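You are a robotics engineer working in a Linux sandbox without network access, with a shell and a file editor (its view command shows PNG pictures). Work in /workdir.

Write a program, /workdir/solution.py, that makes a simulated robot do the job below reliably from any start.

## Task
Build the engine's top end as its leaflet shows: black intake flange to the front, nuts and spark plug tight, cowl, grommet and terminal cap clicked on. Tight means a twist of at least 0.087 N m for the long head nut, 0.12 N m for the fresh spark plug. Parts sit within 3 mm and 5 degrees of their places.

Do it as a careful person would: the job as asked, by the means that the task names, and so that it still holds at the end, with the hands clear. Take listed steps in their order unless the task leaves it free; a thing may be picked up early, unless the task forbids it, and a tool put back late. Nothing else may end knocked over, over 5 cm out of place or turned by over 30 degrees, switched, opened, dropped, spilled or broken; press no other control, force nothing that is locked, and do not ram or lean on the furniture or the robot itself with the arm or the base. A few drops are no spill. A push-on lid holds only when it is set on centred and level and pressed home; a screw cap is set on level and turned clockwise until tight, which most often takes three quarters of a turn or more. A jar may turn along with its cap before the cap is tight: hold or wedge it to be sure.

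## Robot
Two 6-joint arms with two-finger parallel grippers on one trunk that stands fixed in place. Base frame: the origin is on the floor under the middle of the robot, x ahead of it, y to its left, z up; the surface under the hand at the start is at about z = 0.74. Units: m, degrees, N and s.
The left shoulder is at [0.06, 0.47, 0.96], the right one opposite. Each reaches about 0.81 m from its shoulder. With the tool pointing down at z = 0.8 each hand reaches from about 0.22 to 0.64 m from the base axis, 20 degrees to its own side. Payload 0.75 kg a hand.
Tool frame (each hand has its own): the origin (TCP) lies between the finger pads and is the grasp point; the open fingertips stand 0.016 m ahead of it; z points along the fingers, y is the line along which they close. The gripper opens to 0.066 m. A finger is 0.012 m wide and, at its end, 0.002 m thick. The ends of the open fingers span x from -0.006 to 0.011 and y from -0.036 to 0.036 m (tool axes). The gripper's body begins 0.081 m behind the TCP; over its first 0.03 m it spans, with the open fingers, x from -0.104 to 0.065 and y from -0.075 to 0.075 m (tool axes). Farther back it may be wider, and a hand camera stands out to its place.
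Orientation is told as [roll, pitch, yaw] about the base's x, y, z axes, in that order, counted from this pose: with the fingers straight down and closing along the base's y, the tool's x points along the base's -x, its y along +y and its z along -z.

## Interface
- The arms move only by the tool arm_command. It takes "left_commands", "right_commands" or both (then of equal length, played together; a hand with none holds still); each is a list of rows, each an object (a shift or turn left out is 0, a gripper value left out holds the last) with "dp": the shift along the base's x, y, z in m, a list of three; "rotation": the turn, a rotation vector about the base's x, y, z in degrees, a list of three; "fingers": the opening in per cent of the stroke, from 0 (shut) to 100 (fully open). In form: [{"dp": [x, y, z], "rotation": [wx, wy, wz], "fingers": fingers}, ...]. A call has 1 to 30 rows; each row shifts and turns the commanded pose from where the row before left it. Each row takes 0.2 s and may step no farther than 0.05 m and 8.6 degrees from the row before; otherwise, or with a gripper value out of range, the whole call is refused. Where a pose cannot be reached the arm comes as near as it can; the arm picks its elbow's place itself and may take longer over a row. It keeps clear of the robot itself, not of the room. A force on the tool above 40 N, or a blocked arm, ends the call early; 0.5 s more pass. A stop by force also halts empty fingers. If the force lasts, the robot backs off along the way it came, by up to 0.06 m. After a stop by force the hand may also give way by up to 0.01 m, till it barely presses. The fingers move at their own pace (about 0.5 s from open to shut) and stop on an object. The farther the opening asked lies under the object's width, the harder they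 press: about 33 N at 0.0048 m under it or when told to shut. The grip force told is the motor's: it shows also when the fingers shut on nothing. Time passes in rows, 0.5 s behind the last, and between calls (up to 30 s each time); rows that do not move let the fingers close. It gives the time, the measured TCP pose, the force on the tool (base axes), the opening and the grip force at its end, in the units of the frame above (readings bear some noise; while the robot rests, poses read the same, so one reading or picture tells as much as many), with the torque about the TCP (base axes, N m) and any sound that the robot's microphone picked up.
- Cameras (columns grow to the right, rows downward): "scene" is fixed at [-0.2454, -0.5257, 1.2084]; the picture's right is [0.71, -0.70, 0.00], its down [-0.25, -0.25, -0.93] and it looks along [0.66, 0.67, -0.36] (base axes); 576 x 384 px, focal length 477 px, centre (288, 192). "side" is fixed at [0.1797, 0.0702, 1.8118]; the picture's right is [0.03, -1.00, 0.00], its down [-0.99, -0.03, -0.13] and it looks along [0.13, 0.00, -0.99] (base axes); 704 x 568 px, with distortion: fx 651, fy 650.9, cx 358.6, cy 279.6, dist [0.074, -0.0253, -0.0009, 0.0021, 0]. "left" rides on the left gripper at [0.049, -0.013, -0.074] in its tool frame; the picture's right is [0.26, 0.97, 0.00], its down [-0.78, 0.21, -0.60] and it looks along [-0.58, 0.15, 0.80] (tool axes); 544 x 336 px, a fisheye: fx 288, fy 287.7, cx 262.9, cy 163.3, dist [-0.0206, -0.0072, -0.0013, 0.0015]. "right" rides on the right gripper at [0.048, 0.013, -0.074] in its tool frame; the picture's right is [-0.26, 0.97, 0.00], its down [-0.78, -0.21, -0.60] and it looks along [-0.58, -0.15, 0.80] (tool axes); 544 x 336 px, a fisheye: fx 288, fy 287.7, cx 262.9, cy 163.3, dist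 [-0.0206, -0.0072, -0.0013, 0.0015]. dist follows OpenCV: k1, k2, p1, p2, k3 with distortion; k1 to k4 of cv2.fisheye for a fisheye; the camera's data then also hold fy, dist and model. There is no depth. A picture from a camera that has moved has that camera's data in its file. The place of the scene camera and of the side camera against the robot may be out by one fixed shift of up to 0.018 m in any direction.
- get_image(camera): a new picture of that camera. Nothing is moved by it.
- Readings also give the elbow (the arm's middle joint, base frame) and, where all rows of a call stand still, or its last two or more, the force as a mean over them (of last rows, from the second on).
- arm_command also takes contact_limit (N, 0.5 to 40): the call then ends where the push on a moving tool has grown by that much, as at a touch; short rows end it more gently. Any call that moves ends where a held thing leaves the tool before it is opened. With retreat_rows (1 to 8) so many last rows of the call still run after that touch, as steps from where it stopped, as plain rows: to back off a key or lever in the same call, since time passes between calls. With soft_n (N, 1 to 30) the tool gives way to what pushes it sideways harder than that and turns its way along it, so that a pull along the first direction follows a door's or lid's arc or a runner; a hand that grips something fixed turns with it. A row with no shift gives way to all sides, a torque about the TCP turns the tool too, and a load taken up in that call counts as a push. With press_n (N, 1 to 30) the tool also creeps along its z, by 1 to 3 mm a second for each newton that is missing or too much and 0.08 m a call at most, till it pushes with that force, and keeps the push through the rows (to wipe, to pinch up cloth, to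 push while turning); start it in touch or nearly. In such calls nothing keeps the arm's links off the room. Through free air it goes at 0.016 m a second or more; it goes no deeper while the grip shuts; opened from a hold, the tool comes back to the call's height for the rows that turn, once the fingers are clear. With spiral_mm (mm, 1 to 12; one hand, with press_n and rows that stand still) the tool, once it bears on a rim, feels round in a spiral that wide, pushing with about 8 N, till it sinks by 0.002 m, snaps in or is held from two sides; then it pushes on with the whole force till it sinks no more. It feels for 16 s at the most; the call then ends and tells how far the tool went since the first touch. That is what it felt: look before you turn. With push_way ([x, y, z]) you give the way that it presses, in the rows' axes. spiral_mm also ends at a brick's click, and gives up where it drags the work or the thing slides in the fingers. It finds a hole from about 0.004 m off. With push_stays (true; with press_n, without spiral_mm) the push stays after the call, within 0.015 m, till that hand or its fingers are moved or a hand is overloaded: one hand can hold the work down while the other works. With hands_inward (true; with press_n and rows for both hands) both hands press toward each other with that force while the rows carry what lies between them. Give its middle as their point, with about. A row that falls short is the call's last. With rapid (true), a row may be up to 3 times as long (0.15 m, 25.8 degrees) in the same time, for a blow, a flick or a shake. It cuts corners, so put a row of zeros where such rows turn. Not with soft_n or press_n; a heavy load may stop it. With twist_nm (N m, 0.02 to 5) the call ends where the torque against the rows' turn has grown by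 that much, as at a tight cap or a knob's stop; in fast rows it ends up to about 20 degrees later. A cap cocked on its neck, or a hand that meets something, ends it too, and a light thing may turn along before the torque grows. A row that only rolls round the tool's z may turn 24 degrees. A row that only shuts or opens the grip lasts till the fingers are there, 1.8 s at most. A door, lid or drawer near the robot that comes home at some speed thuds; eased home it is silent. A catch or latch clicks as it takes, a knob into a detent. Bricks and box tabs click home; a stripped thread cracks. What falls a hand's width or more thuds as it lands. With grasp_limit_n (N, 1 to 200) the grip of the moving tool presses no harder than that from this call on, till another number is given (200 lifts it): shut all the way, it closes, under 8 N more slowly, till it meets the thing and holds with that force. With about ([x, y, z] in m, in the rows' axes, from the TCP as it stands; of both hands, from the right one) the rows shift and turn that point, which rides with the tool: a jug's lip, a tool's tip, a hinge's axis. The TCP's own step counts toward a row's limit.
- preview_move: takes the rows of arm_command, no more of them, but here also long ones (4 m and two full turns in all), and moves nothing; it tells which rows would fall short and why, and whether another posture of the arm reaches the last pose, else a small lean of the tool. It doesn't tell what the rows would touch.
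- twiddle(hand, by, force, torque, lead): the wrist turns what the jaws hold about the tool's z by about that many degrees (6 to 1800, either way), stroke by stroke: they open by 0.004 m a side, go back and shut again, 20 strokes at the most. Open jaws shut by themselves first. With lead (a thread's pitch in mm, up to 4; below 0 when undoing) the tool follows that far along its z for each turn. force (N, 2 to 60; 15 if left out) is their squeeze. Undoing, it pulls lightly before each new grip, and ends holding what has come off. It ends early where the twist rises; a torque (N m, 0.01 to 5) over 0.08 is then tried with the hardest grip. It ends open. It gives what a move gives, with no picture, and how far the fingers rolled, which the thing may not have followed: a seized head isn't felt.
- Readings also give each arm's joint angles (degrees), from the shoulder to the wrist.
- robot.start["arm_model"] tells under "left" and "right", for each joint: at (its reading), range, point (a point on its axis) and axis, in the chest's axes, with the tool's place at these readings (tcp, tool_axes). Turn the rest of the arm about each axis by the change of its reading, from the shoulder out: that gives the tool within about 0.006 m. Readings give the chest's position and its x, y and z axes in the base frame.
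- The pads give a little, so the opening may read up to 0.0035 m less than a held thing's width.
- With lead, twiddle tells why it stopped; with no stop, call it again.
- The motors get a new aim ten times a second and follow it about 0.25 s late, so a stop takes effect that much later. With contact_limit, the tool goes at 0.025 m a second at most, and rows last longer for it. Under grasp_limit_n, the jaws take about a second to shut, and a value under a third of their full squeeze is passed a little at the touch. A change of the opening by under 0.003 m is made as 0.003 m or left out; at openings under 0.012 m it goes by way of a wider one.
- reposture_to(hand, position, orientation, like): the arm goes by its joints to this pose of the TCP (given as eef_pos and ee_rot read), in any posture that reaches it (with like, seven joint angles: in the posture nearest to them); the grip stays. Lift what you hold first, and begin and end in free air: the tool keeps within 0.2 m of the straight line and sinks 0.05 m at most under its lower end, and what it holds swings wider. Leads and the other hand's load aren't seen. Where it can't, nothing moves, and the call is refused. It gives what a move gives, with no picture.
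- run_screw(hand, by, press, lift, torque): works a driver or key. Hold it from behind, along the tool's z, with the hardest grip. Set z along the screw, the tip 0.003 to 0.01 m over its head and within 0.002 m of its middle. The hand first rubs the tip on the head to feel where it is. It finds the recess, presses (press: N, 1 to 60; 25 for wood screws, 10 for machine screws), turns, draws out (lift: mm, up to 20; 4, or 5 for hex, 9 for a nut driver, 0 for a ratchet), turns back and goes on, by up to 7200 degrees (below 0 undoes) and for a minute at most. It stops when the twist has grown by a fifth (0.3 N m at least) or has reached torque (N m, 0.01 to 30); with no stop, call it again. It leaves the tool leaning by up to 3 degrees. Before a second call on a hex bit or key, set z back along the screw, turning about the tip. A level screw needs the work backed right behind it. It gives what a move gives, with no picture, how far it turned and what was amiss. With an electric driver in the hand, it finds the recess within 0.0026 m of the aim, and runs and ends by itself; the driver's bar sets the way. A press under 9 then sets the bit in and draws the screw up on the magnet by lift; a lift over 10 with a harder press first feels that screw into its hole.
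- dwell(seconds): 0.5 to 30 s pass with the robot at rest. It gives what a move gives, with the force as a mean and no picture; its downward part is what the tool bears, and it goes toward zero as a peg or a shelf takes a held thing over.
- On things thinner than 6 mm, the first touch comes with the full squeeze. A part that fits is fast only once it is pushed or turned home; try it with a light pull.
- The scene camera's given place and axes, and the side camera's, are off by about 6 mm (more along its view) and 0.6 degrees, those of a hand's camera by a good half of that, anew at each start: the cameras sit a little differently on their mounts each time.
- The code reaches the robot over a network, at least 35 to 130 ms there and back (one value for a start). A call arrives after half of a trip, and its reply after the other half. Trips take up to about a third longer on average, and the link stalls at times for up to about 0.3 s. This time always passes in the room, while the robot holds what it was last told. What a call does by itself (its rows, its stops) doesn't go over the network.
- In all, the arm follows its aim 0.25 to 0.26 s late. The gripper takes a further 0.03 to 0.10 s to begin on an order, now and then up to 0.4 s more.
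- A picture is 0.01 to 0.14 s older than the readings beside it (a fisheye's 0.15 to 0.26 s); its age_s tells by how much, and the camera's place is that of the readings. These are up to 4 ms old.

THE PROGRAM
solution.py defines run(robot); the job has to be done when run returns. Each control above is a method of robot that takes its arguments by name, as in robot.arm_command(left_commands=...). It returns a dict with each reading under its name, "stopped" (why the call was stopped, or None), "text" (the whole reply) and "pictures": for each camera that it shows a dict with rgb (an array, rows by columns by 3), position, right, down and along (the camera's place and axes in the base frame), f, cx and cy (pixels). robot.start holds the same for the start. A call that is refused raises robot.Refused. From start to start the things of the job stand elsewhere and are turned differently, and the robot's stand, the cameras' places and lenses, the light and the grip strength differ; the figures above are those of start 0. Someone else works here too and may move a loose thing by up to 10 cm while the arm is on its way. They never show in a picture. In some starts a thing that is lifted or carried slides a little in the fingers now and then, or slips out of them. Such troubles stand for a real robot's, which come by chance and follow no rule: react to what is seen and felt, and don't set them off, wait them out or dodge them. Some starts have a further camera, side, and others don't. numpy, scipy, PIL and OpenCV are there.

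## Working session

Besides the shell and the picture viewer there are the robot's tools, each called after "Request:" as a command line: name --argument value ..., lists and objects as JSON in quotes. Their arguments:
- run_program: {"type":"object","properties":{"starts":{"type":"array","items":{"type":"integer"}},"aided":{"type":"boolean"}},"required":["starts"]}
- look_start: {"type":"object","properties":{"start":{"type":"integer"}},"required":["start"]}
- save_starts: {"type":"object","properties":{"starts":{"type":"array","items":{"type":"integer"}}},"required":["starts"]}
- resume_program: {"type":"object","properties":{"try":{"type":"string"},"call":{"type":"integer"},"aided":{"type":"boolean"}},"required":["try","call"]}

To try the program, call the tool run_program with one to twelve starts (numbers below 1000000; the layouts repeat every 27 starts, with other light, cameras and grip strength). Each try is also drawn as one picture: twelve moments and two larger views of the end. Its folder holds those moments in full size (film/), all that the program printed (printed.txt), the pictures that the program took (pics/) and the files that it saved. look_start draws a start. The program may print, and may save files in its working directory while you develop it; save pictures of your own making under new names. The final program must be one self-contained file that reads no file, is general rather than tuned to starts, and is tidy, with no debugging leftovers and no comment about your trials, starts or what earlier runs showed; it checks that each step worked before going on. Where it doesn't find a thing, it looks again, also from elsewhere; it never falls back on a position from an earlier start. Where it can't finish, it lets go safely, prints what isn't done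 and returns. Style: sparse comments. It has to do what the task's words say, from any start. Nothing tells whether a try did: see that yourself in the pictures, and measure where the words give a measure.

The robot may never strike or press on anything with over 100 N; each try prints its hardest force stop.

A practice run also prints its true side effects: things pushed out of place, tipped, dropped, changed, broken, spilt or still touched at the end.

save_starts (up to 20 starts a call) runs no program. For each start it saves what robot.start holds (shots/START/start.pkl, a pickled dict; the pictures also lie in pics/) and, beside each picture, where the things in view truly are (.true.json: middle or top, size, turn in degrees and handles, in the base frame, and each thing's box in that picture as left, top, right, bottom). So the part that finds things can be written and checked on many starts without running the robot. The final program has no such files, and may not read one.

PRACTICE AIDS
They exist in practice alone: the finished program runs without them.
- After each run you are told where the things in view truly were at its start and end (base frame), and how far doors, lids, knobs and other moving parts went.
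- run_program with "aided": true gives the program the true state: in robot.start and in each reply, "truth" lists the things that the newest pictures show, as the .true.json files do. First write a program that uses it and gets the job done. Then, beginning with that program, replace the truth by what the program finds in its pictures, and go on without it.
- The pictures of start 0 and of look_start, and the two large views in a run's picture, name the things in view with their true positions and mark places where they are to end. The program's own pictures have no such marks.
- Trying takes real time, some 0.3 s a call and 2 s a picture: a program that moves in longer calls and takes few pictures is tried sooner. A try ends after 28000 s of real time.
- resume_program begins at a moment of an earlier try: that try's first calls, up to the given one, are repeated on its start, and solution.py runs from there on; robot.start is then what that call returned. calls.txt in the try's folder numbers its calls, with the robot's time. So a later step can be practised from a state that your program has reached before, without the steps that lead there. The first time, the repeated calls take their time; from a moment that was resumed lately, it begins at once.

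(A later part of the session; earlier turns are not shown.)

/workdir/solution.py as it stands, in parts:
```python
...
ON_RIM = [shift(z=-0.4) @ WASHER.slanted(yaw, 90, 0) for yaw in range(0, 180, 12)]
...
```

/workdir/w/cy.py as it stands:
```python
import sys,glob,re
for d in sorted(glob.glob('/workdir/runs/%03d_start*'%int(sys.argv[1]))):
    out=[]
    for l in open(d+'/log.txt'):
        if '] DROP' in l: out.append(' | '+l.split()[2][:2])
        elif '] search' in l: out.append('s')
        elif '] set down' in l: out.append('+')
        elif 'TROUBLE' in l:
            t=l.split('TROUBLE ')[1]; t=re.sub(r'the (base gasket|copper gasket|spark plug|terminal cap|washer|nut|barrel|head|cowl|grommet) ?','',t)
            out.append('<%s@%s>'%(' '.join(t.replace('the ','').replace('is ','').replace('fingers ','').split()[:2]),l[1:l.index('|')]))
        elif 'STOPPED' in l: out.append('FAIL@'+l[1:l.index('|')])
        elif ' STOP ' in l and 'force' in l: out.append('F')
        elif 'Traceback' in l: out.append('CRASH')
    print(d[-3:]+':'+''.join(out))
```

Request:
run_program --starts '[635,636,637,638,639,640,641,642,643,644,645,646]' --aided true

```text
start 635: the program ran to its end; ended at 1714 s after 1221 calls; force stops 0; side effects: none; picture: runs/066_start635/film.png
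truly, at the start (base frame, m): base gasket middle [0.404, 0.346, 0.756], turned -92.0 degrees; cylinder barrel middle [0.521, 0.286, 0.764], turned -35.0 degrees; copper head gasket middle [0.402, 0.262, 0.756], turned -93.0 degrees; cylinder head middle [0.627, 0.346, 0.754], turned 104.0 degrees; head washer middle [0.385, -0.079, 0.756], turned -90.0 degrees; head washer middle [0.385, -0.123, 0.756], turned -90.0 degrees; head washer middle [0.387, -0.154, 0.747], turned -92.0 degrees; head washer middle [0.385, -0.211, 0.756], turned -90.0 degrees; long head nut middle [0.339, 0.016, 0.748], turned -126.0 degrees; long head nut middle [0.346, -0.085, 0.745], turned -104.0 degrees; long head nut middle [0.448, -0.114, 0.748], turned -71.0 degrees; long head nut middle [0.438, -0.179, 0.748], turned -96.0 degrees; fresh spark plug middle [0.515, -0.07, 0.767], turned -90.0 degrees; red cowl middle [0.54, -0.172, 0.761], turned -105.0 degrees; cowl grommet middle [0.609, -0.056, 0.747], turned 60.0 degrees; terminal cap middle [0.621, -0.143, 0.756], turned -88.0 degrees
truly, at the end (base frame, m): base gasket middle [0.404, 0.346, 0.756], turned -92.0 degrees; cylinder barrel middle [0.521, 0.286, 0.764], turned -35.0 degrees; copper head gasket middle [0.402, 0.262, 0.756], turned -93.0 degrees; cylinder head middle [0.627, 0.346, 0.754], turned 104.0 degrees; head washer middle [0.384, -0.077, 0.756], turned 67.0 degrees; head washer middle [0.496, 0.383, 0.746], turned 65.0 degrees; head washer middle [0.387, -0.154, 0.747], turned -92.0 degrees; head washer middle [0.367, 0.153, 0.741], turned -24.0 degrees; long head nut middle [0.339, 0.016, 0.748], turned -126.0 degrees; long head nut middle [0.346, -0.085, 0.745], turned -104.0 degrees; long head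 nut middle [0.448, -0.114, 0.748], turned -71.0 degrees; long head nut middle [0.438, -0.179, 0.748], turned -96.0 degrees; fresh spark plug middle [0.515, -0.07, 0.767], turned -90.0 degrees; red cowl middle [0.54, -0.172, 0.761], turned -105.0 degrees; cowl grommet middle [0.609, -0.056, 0.747], turned 60.0 degrees; terminal cap middle [0.621, -0.143, 0.756], turned -88.0 degrees
done 0 t=1714 real 1819 cpu 103

start 636: the program ran to its end; ended at 1664 s after 1215 calls; force stops 0; side effects: none; picture: runs/066_start636/film.png
truly, at the start (base frame, m): base gasket middle [0.305, 0.35, 0.756], turned -90.0 degrees; cylinder barrel middle [0.477, 0.217, 0.764], turned 108.0 degrees; copper head gasket middle [0.305, 0.26, 0.756], turned -90.0 degrees; cylinder head middle [0.425, 0.343, 0.754], turned 69.0 degrees; head washer middle [0.285, -0.079, 0.756], turned -90.0 degrees; head washer middle [0.282, -0.135, 0.747], turned -80.0 degrees; head washer middle [0.285, -0.167, 0.756], turned -90.0 degrees; head washer middle [0.285, -0.211, 0.756], turned -90.0 degrees; long head nut middle [0.406, -0.017, 0.745], turned 157.0 degrees; long head nut middle [0.358, -0.116, 0.748], turned -101.0 degrees; long head nut middle [0.247, -0.087, 0.745], turned 7.0 degrees; long head nut middle [0.447, -0.107, 0.748], turned -77.0 degrees; fresh spark plug middle [0.415, -0.07, 0.767], turned -90.0 degrees; red cowl middle [0.45, -0.173, 0.761], turned -96.0 degrees; cowl grommet middle [0.558, 0.037, 0.747], turned -127.0 degrees; terminal cap middle [0.505, -0.085, 0.756], turned -92.0 degrees
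truly, at the end (base frame, m): base gasket middle [0.305, 0.35, 0.756], turned -90.0 degrees; cylinder barrel middle [0.477, 0.217, 0.764], turned 108.0 degrees; copper head gasket middle [0.305, 0.26, 0.756], turned -90.0 degrees; cylinder head middle [0.425, 0.343, 0.754], turned 69.0 degrees; head washer middle [0.263, 0.009, 0.746], turned 36.0 degrees; head washer middle [0.282, -0.135, 0.747], turned -80.0 degrees; head washer middle [0.286, -0.166, 0.756], turned -127.0 degrees; head washer middle [0.286, -0.208, 0.756], turned 176.0 degrees; long head nut middle [0.406, -0.017, 0.745], turned 157.0 degrees; long head nut middle [0.358, -0.116, 0.748], turned -101.0 degrees; long head nut middle [0.247, -0.087, 0.745], turned 7.0 degrees; long head nut middle [0.447, -0.107, 0.748], turned -77.0 degrees; fresh spark plug middle [0.415, -0.07, 0.767], turned -90.0 degrees; red cowl middle [0.45, -0.173, 0.761], turned -96.0 degrees; cowl grommet middle [0.558, 0.037, 0.747], turned -127.0 degrees; terminal cap middle [0.505, -0.085, 0.756], turned -92.0 degrees
done 0 t=1664 real 1717 cpu 96

start 637: the program ran to its end; ended at 1692 s after 1253 calls; force stops 0; side effects: none; picture: runs/066_start637/film.png
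truly, at the start (base frame, m): base gasket middle [0.355, 0.25, 0.756], turned -90.0 degrees; cylinder barrel middle [0.454, 0.177, 0.764], turned -46.0 degrees; copper head gasket middle [0.353, 0.165, 0.756], turned -89.0 degrees; cylinder head middle [0.391, 0.022, 0.754], turned 96.0 degrees; head washer middle [0.335, -0.179, 0.756], turned -90.0 degrees; head washer middle [0.335, -0.223, 0.756], turned -90.0 degrees; head washer middle [0.335, -0.267, 0.756], turned -90.0 degrees; head washer middle [0.338, -0.297, 0.747], turned -87.0 degrees; long head nut middle [0.403, -0.233, 0.748], turned -92.0 degrees; long head nut middle [0.438, -0.214, 0.745], turned -145.0 degrees; long head nut middle [0.385, -0.265, 0.745], turned 2.0 degrees; long head nut middle [0.389, -0.32, 0.745], turned -82.0 degrees; fresh spark plug middle [0.465, -0.17, 0.767], turned -90.0 degrees; red cowl middle [0.471, -0.3, 0.761], turned -90.0 degrees; cowl grommet middle [0.585, -0.172, 0.747], turned -101.0 degrees; terminal cap middle [0.531, -0.165, 0.756], turned -56.0 degrees
truly, at the end (base frame, m): base gasket middle [0.355, 0.25, 0.756], turned -90.0 degrees; cylinder barrel middle [0.454, 0.177, 0.764], turned -46.0 degrees; copper head gasket middle [0.353, 0.165, 0.756], turned -89.0 degrees; cylinder head middle [0.391, 0.022, 0.754], turned 96.0 degrees; head washer middle [0.388, -0.106, 0.746], turned -112.0 degrees; head washer middle [0.364, -0.224, 0.746], turned -116.0 degrees; head washer middle [0.336, -0.178, 0.756], turned 53.0 degrees; head washer middle [0.338, -0.297, 0.747], turned -87.0 degrees; long head nut middle [0.403, -0.233, 0.748], turned -92.0 degrees; long head nut middle [0.438, -0.214, 0.745], turned -145.0 degrees; long head nut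 middle [0.385, -0.265, 0.745], turned 2.0 degrees; long head nut middle [0.389, -0.32, 0.745], turned -82.0 degrees; fresh spark plug middle [0.465, -0.17, 0.767], turned -90.0 degrees; red cowl middle [0.471, -0.3, 0.761], turned -90.0 degrees; cowl grommet middle [0.585, -0.172, 0.747], turned -101.0 degrees; terminal cap middle [0.531, -0.165, 0.756], turned -56.0 degrees
done 0 t=1692 real 1806 cpu 129

start 638: the program ran to its end; ended at 1694 s after 1196 calls; force stops 0; side effects: none; picture: runs/066_start638/film.png
truly, at the start (base frame, m): base gasket middle [0.455, 0.3, 0.756], turned -90.0 degrees; cylinder barrel middle [0.676, 0.21, 0.764], turned 133.0 degrees; copper head gasket middle [0.455, 0.21, 0.756], turned -90.0 degrees; cylinder head middle [0.563, 0.304, 0.754], turned -26.0 degrees; head washer middle [0.435, -0.129, 0.756], turned -90.0 degrees; head washer middle [0.434, -0.16, 0.747], turned -101.0 degrees; head washer middle [0.435, -0.217, 0.756], turned -90.0 degrees; head washer middle [0.435, -0.261, 0.756], turned -90.0 degrees; long head nut middle [0.585, -0.073, 0.745], turned 119.0 degrees; long head nut middle [0.397, -0.123, 0.748], turned -95.0 degrees; long head nut middle [0.476, -0.127, 0.748], turned -77.0 degrees; long head nut middle [0.515, -0.207, 0.748], turned -115.0 degrees; fresh spark plug middle [0.556, -0.149, 0.749], turned 162.0 degrees; red cowl middle [0.608, -0.246, 0.761], turned -75.0 degrees; cowl grommet middle [0.641, -0.147, 0.747], turned -88.0 degrees; terminal cap middle [0.681, -0.199, 0.749], turned 169.0 degrees
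truly, at the end (base frame, m): base gasket middle [0.455, 0.3, 0.756], turned -90.0 degrees; cylinder barrel middle [0.676, 0.21, 0.764], turned 133.0 degrees; copper head gasket middle [0.455, 0.21, 0.756], turned -90.0 degrees; cylinder head middle [0.563, 0.304, 0.754], turned -26.0 degrees; head washer middle [0.435, -0.129, 0.756], turned -82.0 degrees; head washer middle [0.434, -0.16, 0.747], turned -101.0 degrees; head washer middle [0.496, -0.063, 0.746], turned 68.0 degrees; head washer middle [0.416, 0.105, 0.741], turned -53.0 degrees; long head nut middle [0.585, -0.073, 0.745], turned 119.0 degrees; long head nut middle [0.397, -0.123, 0.748], turned -95.0 degrees; long head nut middle [0.476, -0.127, 0.748], turned -77.0 degrees; long head nut middle [0.515, -0.207, 0.748], turned -115.0 degrees; fresh spark plug middle [0.556, -0.149, 0.749], turned 162.0 degrees; red cowl middle [0.608, -0.246, 0.761], turned -75.0 degrees; cowl grommet middle [0.641, -0.147, 0.747], turned -88.0 degrees; terminal cap middle [0.681, -0.199, 0.749], turned 169.0 degrees
done 0 t=1694 real 1759 cpu 103

start 639: the program ran to its end; ended at 1740 s after 1222 calls; force stops 0; side effects: none; picture: runs/066_start639/film.png
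truly, at the start (base frame, m): base gasket middle [0.354, 0.245, 0.756], turned -82.0 degrees; cylinder barrel middle [0.398, -0.03, 0.764], turned 33.0 degrees; copper head gasket middle [0.359, 0.157, 0.756], turned -89.0 degrees; cylinder head middle [0.559, 0.224, 0.754], turned 85.0 degrees; head washer middle [0.328, -0.179, 0.756], turned -89.0 degrees; head washer middle [0.335, -0.223, 0.756], turned -90.0 degrees; head washer middle [0.336, -0.267, 0.756], turned -88.0 degrees; head washer middle [0.335, -0.311, 0.756], turned -90.0 degrees; long head nut middle [0.448, -0.121, 0.748], turned -94.0 degrees; long head nut middle [0.411, -0.225, 0.745], turned 99.0 degrees; long head nut middle [0.493, -0.138, 0.748], turned -129.0 degrees; long head nut middle [0.425, -0.319, 0.748], turned -68.0 degrees; fresh spark plug middle [0.465, -0.17, 0.767], turned -90.0 degrees; red cowl middle [0.512, -0.269, 0.761], turned -148.0 degrees; cowl grommet middle [0.604, -0.12, 0.747], turned 66.0 degrees; terminal cap middle [0.54, -0.134, 0.749], turned 175.0 degrees
truly, at the end (base frame, m): base gasket middle [0.354, 0.245, 0.756], turned -82.0 degrees; cylinder barrel middle [0.398, -0.03, 0.764], turned 33.0 degrees; copper head gasket middle [0.359, 0.157, 0.756], turned -89.0 degrees; cylinder head middle [0.559, 0.224, 0.754], turned 85.0 degrees; head washer middle [0.586, -0.203, 0.746], turned 97.0 degrees; head washer middle [0.336, -0.22, 0.756], turned 7.0 degrees; head washer middle [0.338, -0.267, 0.756], turned -82.0 degrees; head washer middle [0.336, -0.309, 0.756], turned -173.0 degrees; long head nut middle [0.448, -0.121, 0.748], turned -94.0 degrees; long head nut middle [0.411, -0.225, 0.745], turned 99.0 degrees; long head nut middle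 [0.493, -0.138, 0.748], turned -129.0 degrees; long head nut middle [0.425, -0.319, 0.748], turned -68.0 degrees; fresh spark plug middle [0.465, -0.17, 0.767], turned -90.0 degrees; red cowl middle [0.511, -0.272, 0.761], turned -149.0 degrees; cowl grommet middle [0.604, -0.12, 0.747], turned 66.0 degrees; terminal cap middle [0.54, -0.134, 0.749], turned 175.0 degrees
done 0 t=1740 real 1756 cpu 86

start 640: the program ran to its end; ended at 1665 s after 1198 calls; force stops 4, the hardest at 44 N; side effects: none; picture: runs/066_start640/film.png
truly, at the start (base frame, m): base gasket middle [0.355, 0.3, 0.756], turned -90.0 degrees; cylinder barrel middle [0.541, 0.163, 0.764], turned -130.0 degrees; copper head gasket middle [0.355, 0.21, 0.756], turned -90.0 degrees; cylinder head middle [0.474, 0.263, 0.754], turned -71.0 degrees; head washer middle [0.335, -0.129, 0.756], turned -90.0 degrees; head washer middle [0.331, -0.161, 0.747], turned -90.0 degrees; head washer middle [0.335, -0.217, 0.756], turned -90.0 degrees; head washer middle [0.335, -0.261, 0.756], turned -90.0 degrees; long head nut middle [0.416, -0.145, 0.748], turned -100.0 degrees; long head nut middle [0.432, -0.061, 0.748], turned -66.0 degrees; long head nut middle [0.278, -0.113, 0.748], turned -68.0 degrees; long head nut middle [0.394, -0.213, 0.748], turned -57.0 degrees; fresh spark plug middle [0.465, -0.12, 0.767], turned -90.0 degrees; red cowl middle [0.475, -0.247, 0.761], turned -102.0 degrees; cowl grommet middle [0.538, -0.134, 0.747], turned -65.0 degrees; terminal cap middle [0.569, -0.252, 0.756], turned -57.0 degrees
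truly, at the end (base frame, m): 
done 0 t=1665 real 1777 cpu 149

start 641: the program ran to its end; ended at 1632 s after 1184 calls; force stops 0; side effects: none; picture: runs/066_start641/film.png
truly, at the start (base frame, m): base gasket middle [0.405, 0.3, 0.756], turned -90.0 degrees; cylinder barrel middle [0.63, 0.172, 0.764], turned -150.0 degrees; copper head gasket middle [0.405, 0.21, 0.756], turned -90.0 degrees; cylinder head middle [0.524, 0.195, 0.754], turned -81.0 degrees; head washer middle [0.385, -0.129, 0.756], turned -90.0 degrees; head washer middle [0.385, -0.173, 0.756], turned -90.0 degrees; head washer middle [0.386, -0.204, 0.747], turned -80.0 degrees; head washer middle [0.385, -0.261, 0.756], turned -90.0 degrees; long head nut middle [0.496, -0.064, 0.745], turned -139.0 degrees; long head nut middle [0.425, -0.186, 0.745], turned 119.0 degrees; long head nut middle [0.436, -0.151, 0.748], turned -64.0 degrees; long head nut middle [0.351, -0.162, 0.748], turned -89.0 degrees; fresh spark plug middle [0.515, -0.12, 0.767], turned -90.0 degrees; red cowl middle [0.509, -0.191, 0.761], turned -108.0 degrees; cowl grommet middle [0.671, -0.139, 0.747], turned -96.0 degrees; terminal cap middle [0.583, -0.148, 0.756], turned -60.0 degrees
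truly, at the end (base frame, m): base gasket middle [0.405, 0.3, 0.756], turned -90.0 degrees; cylinder barrel middle [0.63, 0.172, 0.764], turned -150.0 degrees; copper head gasket middle [0.405, 0.21, 0.756], turned -90.0 degrees; cylinder head middle [0.524, 0.195, 0.754], turned -81.0 degrees; head washer middle [0.385, -0.129, 0.756], turned 98.0 degrees; head washer middle [0.386, -0.173, 0.756], turned -22.0 degrees; head washer middle [0.386, -0.204, 0.747], turned -80.0 degrees; head washer middle [0.383, -0.259, 0.756], turned -110.0 degrees; long head nut middle [0.496, -0.064, 0.745], turned -139.0 degrees; long head nut middle [0.425, -0.186, 0.745], turned 119.0 degrees; long head nut middle [0.436, -0.151, 0.748], turned -64.0 degrees; long head nut middle [0.351, -0.162, 0.748], turned -89.0 degrees; fresh spark plug middle [0.515, -0.12, 0.767], turned -90.0 degrees; red cowl middle [0.509, -0.191, 0.761], turned -108.0 degrees; cowl grommet middle [0.671, -0.139, 0.747], turned -96.0 degrees; terminal cap middle [0.583, -0.148, 0.756], turned -60.0 degrees
done 0 t=1632 real 1748 cpu 138

start 642: the program ran to its end; ended at 1765 s after 1276 calls; force stops 0; side effects: none; picture: runs/066_start642/film.png
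truly, at the start (base frame, m): base gasket middle [0.302, 0.305, 0.756], turned -82.0 degrees; cylinder barrel middle [0.503, 0.145, 0.764], turned -128.0 degrees; copper head gasket middle [0.308, 0.208, 0.756], turned -89.0 degrees; cylinder head middle [0.477, 0.34, 0.754], turned 137.0 degrees; head washer middle [0.285, -0.129, 0.756], turned -90.0 degrees; head washer middle [0.285, -0.182, 0.751], turned -94.0 degrees; head washer middle [0.285, -0.217, 0.756], turned -90.0 degrees; head washer middle [0.285, -0.261, 0.756], turned -90.0 degrees; long head nut middle [0.479, -0.101, 0.748], turned -83.0 degrees; long head nut middle [0.347, -0.149, 0.748], turned -104.0 degrees; long head nut middle [0.243, -0.171, 0.745], turned -80.0 degrees; long head nut middle [0.232, -0.135, 0.748], turned -63.0 degrees; fresh spark plug middle [0.415, -0.12, 0.767], turned -90.0 degrees; red cowl middle [0.44, -0.25, 0.761], turned -92.0 degrees; cowl grommet middle [0.565, -0.116, 0.747], turned -82.0 degrees; terminal cap middle [0.504, -0.214, 0.756], turned -97.0 degrees
truly, at the end (base frame, m): base gasket middle [0.302, 0.305, 0.756], turned -82.0 degrees; cylinder barrel middle [0.503, 0.145, 0.764], turned -128.0 degrees; copper head gasket middle [0.308, 0.208, 0.756], turned -89.0 degrees; cylinder head middle [0.477, 0.34, 0.754], turned 137.0 degrees; head washer middle [0.285, -0.129, 0.756], turned -90.0 degrees; head washer middle [0.285, -0.182, 0.751], turned -94.0 degrees; head washer middle [0.285, -0.217, 0.756], turned -90.0 degrees; head washer middle [0.285, -0.261, 0.756], turned -90.0 degrees; long head nut middle [0.524, -0.09, 0.745], turned -71.0 degrees; long head nut middle [0.347, -0.149, 0.748], turned -104.0 degrees; long head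 nut middle [0.243, -0.171, 0.745], turned -80.0 degrees; long head nut middle [0.232, -0.135, 0.748], turned -63.0 degrees; fresh spark plug middle [0.367, -0.033, 0.748], turned -168.0 degrees; red cowl middle [0.44, -0.25, 0.761], turned -92.0 degrees; cowl grommet middle [0.565, -0.116, 0.747], turned -82.0 degrees; terminal cap middle [0.504, -0.214, 0.756], turned -97.0 degrees
done 0 t=1765 real 1779 cpu 286

start 643: the program ran to its end; ended at 1737 s after 1274 calls; force stops 0; side effects: none; picture: runs/066_start643/film.png
truly, at the start (base frame, m): base gasket middle [0.354, 0.252, 0.756], turned -90.0 degrees; cylinder barrel middle [0.404, -0.078, 0.764], turned 86.0 degrees; copper head gasket middle [0.355, 0.16, 0.756], turned -90.0 degrees; cylinder head middle [0.533, 0.304, 0.754], turned 23.0 degrees; head washer middle [0.335, -0.179, 0.756], turned -90.0 degrees; head washer middle [0.339, -0.237, 0.747], turned -88.0 degrees; head washer middle [0.335, -0.267, 0.756], turned -90.0 degrees; head washer middle [0.335, -0.311, 0.756], turned -90.0 degrees; long head nut middle [0.464, -0.115, 0.748], turned -68.0 degrees; long head nut middle [0.377, -0.208, 0.745], turned -97.0 degrees; long head nut middle [0.278, -0.184, 0.748], turned -83.0 degrees; long head nut middle [0.378, -0.288, 0.748], turned -62.0 degrees; fresh spark plug middle [0.465, -0.17, 0.767], turned -90.0 degrees; red cowl middle [0.461, -0.268, 0.761], turned -100.0 degrees; cowl grommet middle [0.566, -0.197, 0.747], turned -118.0 degrees; terminal cap middle [0.695, -0.232, 0.756], turned -57.0 degrees
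truly, at the end (base frame, m): base gasket middle [0.354, 0.252, 0.756], turned -90.0 degrees; cylinder barrel middle [0.392, -0.101, 0.772], turned -48.0 degrees; copper head gasket middle [0.355, 0.16, 0.756], turned -90.0 degrees; cylinder head middle [0.533, 0.304, 0.754], turned 23.0 degrees; head washer middle [0.335, -0.179, 0.756], turned -90.0 degrees; head washer middle [0.339, -0.237, 0.747], turned -88.0 degrees; head washer middle [0.335, -0.267, 0.756], turned -90.0 degrees; head washer middle [0.335, -0.311, 0.756], turned -90.0 degrees; long head nut middle [0.496, -0.128, 0.748], turned -67.0 degrees; long head nut middle [0.377, -0.208, 0.745], turned -97.0 degrees; long head nut middle [0.278, -0.184, 0.748], turned -83.0 degrees; long head nut middle [0.378, -0.288, 0.748], turned -62.0 degrees; fresh spark plug middle [0.465, -0.17, 0.767], turned -90.0 degrees; red cowl middle [0.461, -0.268, 0.761], turned -100.0 degrees; cowl grommet middle [0.566, -0.197, 0.747], turned -118.0 degrees; terminal cap middle [0.695, -0.232, 0.756], turned -57.0 degrees
done 0 t=1737 real 1781 cpu 263

start 644: the program ran to its end; ended at 1729 s after 1504 calls; force stops 0; side effects: none; picture: runs/066_start644/film.png
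truly, at the start (base frame, m): base gasket middle [0.305, 0.25, 0.756], turned -90.0 degrees; cylinder barrel middle [0.409, 0.104, 0.764], turned 36.0 degrees; copper head gasket middle [0.309, 0.157, 0.756], turned -91.0 degrees; cylinder head middle [0.528, 0.293, 0.754], turned -57.0 degrees; head washer middle [0.285, -0.179, 0.756], turned -90.0 degrees; head washer middle [0.285, -0.223, 0.756], turned -90.0 degrees; head washer middle [0.285, -0.28, 0.747], turned -95.0 degrees; head washer middle [0.285, -0.311, 0.756], turned -90.0 degrees; long head nut middle [0.472, -0.169, 0.748], turned -67.0 degrees; long head nut middle [0.257, -0.132, 0.745], turned 119.0 degrees; long head nut middle [0.451, -0.33, 0.748], turned -88.0 degrees; long head nut middle [0.231, -0.199, 0.748], turned -54.0 degrees; fresh spark plug middle [0.415, -0.17, 0.767], turned -90.0 degrees; red cowl middle [0.426, -0.251, 0.761], turned -103.0 degrees; cowl grommet middle [0.56, -0.196, 0.747], turned -79.0 degrees; terminal cap middle [0.508, -0.258, 0.749], turned 171.0 degrees
truly, at the end (base frame, m): base gasket middle [0.305, 0.249, 0.756], turned -91.0 degrees; cylinder barrel middle [0.456, 0.094, 0.764], turned 35.0 degrees; copper head gasket middle [0.283, 0.144, 0.75], turned -92.0 degrees; cylinder head middle [0.528, 0.293, 0.754], turned -57.0 degrees; head washer middle [0.285, -0.179, 0.756], turned -90.0 degrees; head washer middle [0.285, -0.223, 0.756], turned -90.0 degrees; head washer middle [0.285, -0.28, 0.747], turned -95.0 degrees; head washer middle [0.285, -0.311, 0.756], turned -90.0 degrees; long head nut middle [0.472, -0.169, 0.748], turned -67.0 degrees; long head nut middle [0.257, -0.132, 0.745], turned 119.0 degrees; long head nut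 middle [0.451, -0.33, 0.748], turned -88.0 degrees; long head nut middle [0.231, -0.199, 0.748], turned -54.0 degrees; fresh spark plug middle [0.415, -0.17, 0.767], turned -90.0 degrees; red cowl middle [0.426, -0.251, 0.761], turned -103.0 degrees; cowl grommet middle [0.56, -0.196, 0.747], turned -79.0 degrees; terminal cap middle [0.508, -0.258, 0.749], turned 171.0 degrees
done 0 t=1729 real 1734 cpu 105

start 645: the program ran to its end; ended at 1760 s after 1324 calls; force stops 0; side effects: none; picture: runs/066_start645/film.png
truly, at the start (base frame, m): base gasket middle [0.357, 0.403, 0.756], turned -87.0 degrees; cylinder barrel middle [0.549, 0.266, 0.764], turned 98.0 degrees; copper head gasket middle [0.355, 0.31, 0.756], turned -90.0 degrees; cylinder head middle [0.515, 0.39, 0.754], turned 28.0 degrees; head washer middle [0.329, -0.029, 0.756], turned -88.0 degrees; head washer middle [0.34, -0.082, 0.751], turned -93.0 degrees; head washer middle [0.338, -0.129, 0.747], turned -91.0 degrees; head washer middle [0.335, -0.161, 0.756], turned -90.0 degrees; long head nut middle [0.409, -0.007, 0.745], turned -77.0 degrees; long head nut middle [0.506, 0.022, 0.748], turned -103.0 degrees; long head nut middle [0.291, -0.101, 0.748], turned -124.0 degrees; long head nut middle [0.379, -0.153, 0.748], turned -120.0 degrees; fresh spark plug middle [0.465, -0.02, 0.767], turned -90.0 degrees; red cowl middle [0.457, -0.148, 0.761], turned -84.0 degrees; cowl grommet middle [0.604, -0.005, 0.747], turned -92.0 degrees; terminal cap middle [0.533, -0.021, 0.749], turned 173.0 degrees
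truly, at the end (base frame, m): base gasket middle [0.357, 0.403, 0.756], turned -87.0 degrees; cylinder barrel middle [0.549, 0.266, 0.764], turned 98.0 degrees; copper head gasket middle [0.355, 0.31, 0.756], turned -90.0 degrees; cylinder head middle [0.515, 0.39, 0.754], turned 28.0 degrees; head washer middle [0.329, -0.029, 0.756], turned -88.0 degrees; head washer middle [0.34, -0.082, 0.751], turned -93.0 degrees; head washer middle [0.338, -0.129, 0.747], turned -91.0 degrees; head washer middle [0.335, -0.161, 0.756], turned -90.0 degrees; long head nut middle [0.371, -0.019, 0.745], turned -44.0 degrees; long head nut middle [0.509, 0.054, 0.745], turned -37.0 degrees; long head nut middle [0.284, -0.104, 0.748], turned -115.0 degrees; long head nut middle [0.379, -0.153, 0.748], turned -120.0 degrees; fresh spark plug middle [0.371, 0.044, 0.763], turned -90.0 degrees; red cowl middle [0.457, -0.148, 0.761], turned -84.0 degrees; cowl grommet middle [0.604, -0.005, 0.747], turned -92.0 degrees; terminal cap middle [0.533, -0.021, 0.749], turned 173.0 degrees
done 0 t=1760 real 1746 cpu 173

start 646: the program ran to its end; ended at 1651 s after 1171 calls; force stops 0; side effects: none; picture: runs/066_start646/film.png
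truly, at the start (base frame, m): base gasket middle [0.355, 0.3, 0.756], turned -90.0 degrees; cylinder barrel middle [0.4, -0.027, 0.764], turned 107.0 degrees; copper head gasket middle [0.355, 0.205, 0.756], turned -95.0 degrees; cylinder head middle [0.44, 0.282, 0.754], turned -74.0 degrees; head washer middle [0.335, -0.129, 0.756], turned -90.0 degrees; head washer middle [0.33, -0.159, 0.747], turned -86.0 degrees; head washer middle [0.335, -0.217, 0.756], turned -90.0 degrees; head washer middle [0.335, -0.261, 0.756], turned -90.0 degrees; long head nut middle [0.5, -0.162, 0.748], turned -77.0 degrees; long head nut middle [0.374, -0.111, 0.748], turned -112.0 degrees; long head nut middle [0.289, -0.204, 0.748], turned -87.0 degrees; long head nut middle [0.373, -0.157, 0.748], turned -84.0 degrees; fresh spark plug middle [0.433, -0.138, 0.749], turned 100.0 degrees; red cowl middle [0.502, -0.238, 0.761], turned 44.0 degrees; cowl grommet middle [0.524, -0.079, 0.747], turned -91.0 degrees; terminal cap middle [0.581, -0.104, 0.756], turned -55.0 degrees
truly, at the end (base frame, m): base gasket middle [0.355, 0.3, 0.756], turned -90.0 degrees; cylinder barrel middle [0.4, -0.027, 0.764], turned 107.0 degrees; copper head gasket middle [0.355, 0.205, 0.756], turned -95.0 degrees; cylinder head middle [0.44, 0.282, 0.754], turned -74.0 degrees; head washer middle [0.335, -0.129, 0.756], turned -90.0 degrees; head washer middle [0.337, -0.172, 0.756], turned 113.0 degrees; head washer middle [0.384, -0.114, 0.746], turned 71.0 degrees; head washer middle [0.335, -0.261, 0.756], turned -90.0 degrees; long head nut middle [0.5, -0.162, 0.748], turned -77.0 degrees; long head nut middle [0.374, -0.112, 0.748], turned -113.0 degrees; long head nut middle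 [0.289, -0.204, 0.748], turned -87.0 degrees; long head nut middle [0.372, -0.157, 0.748], turned -84.0 degrees; fresh spark plug middle [0.433, -0.138, 0.749], turned 100.0 degrees; red cowl middle [0.444, -0.244, 0.761], turned 39.0 degrees; cowl grommet middle [0.524, -0.079, 0.747], turned -91.0 degrees; terminal cap middle [0.581, -0.104, 0.756], turned -55.0 degrees
done 0 t=1651 real 1737 cpu 216
```

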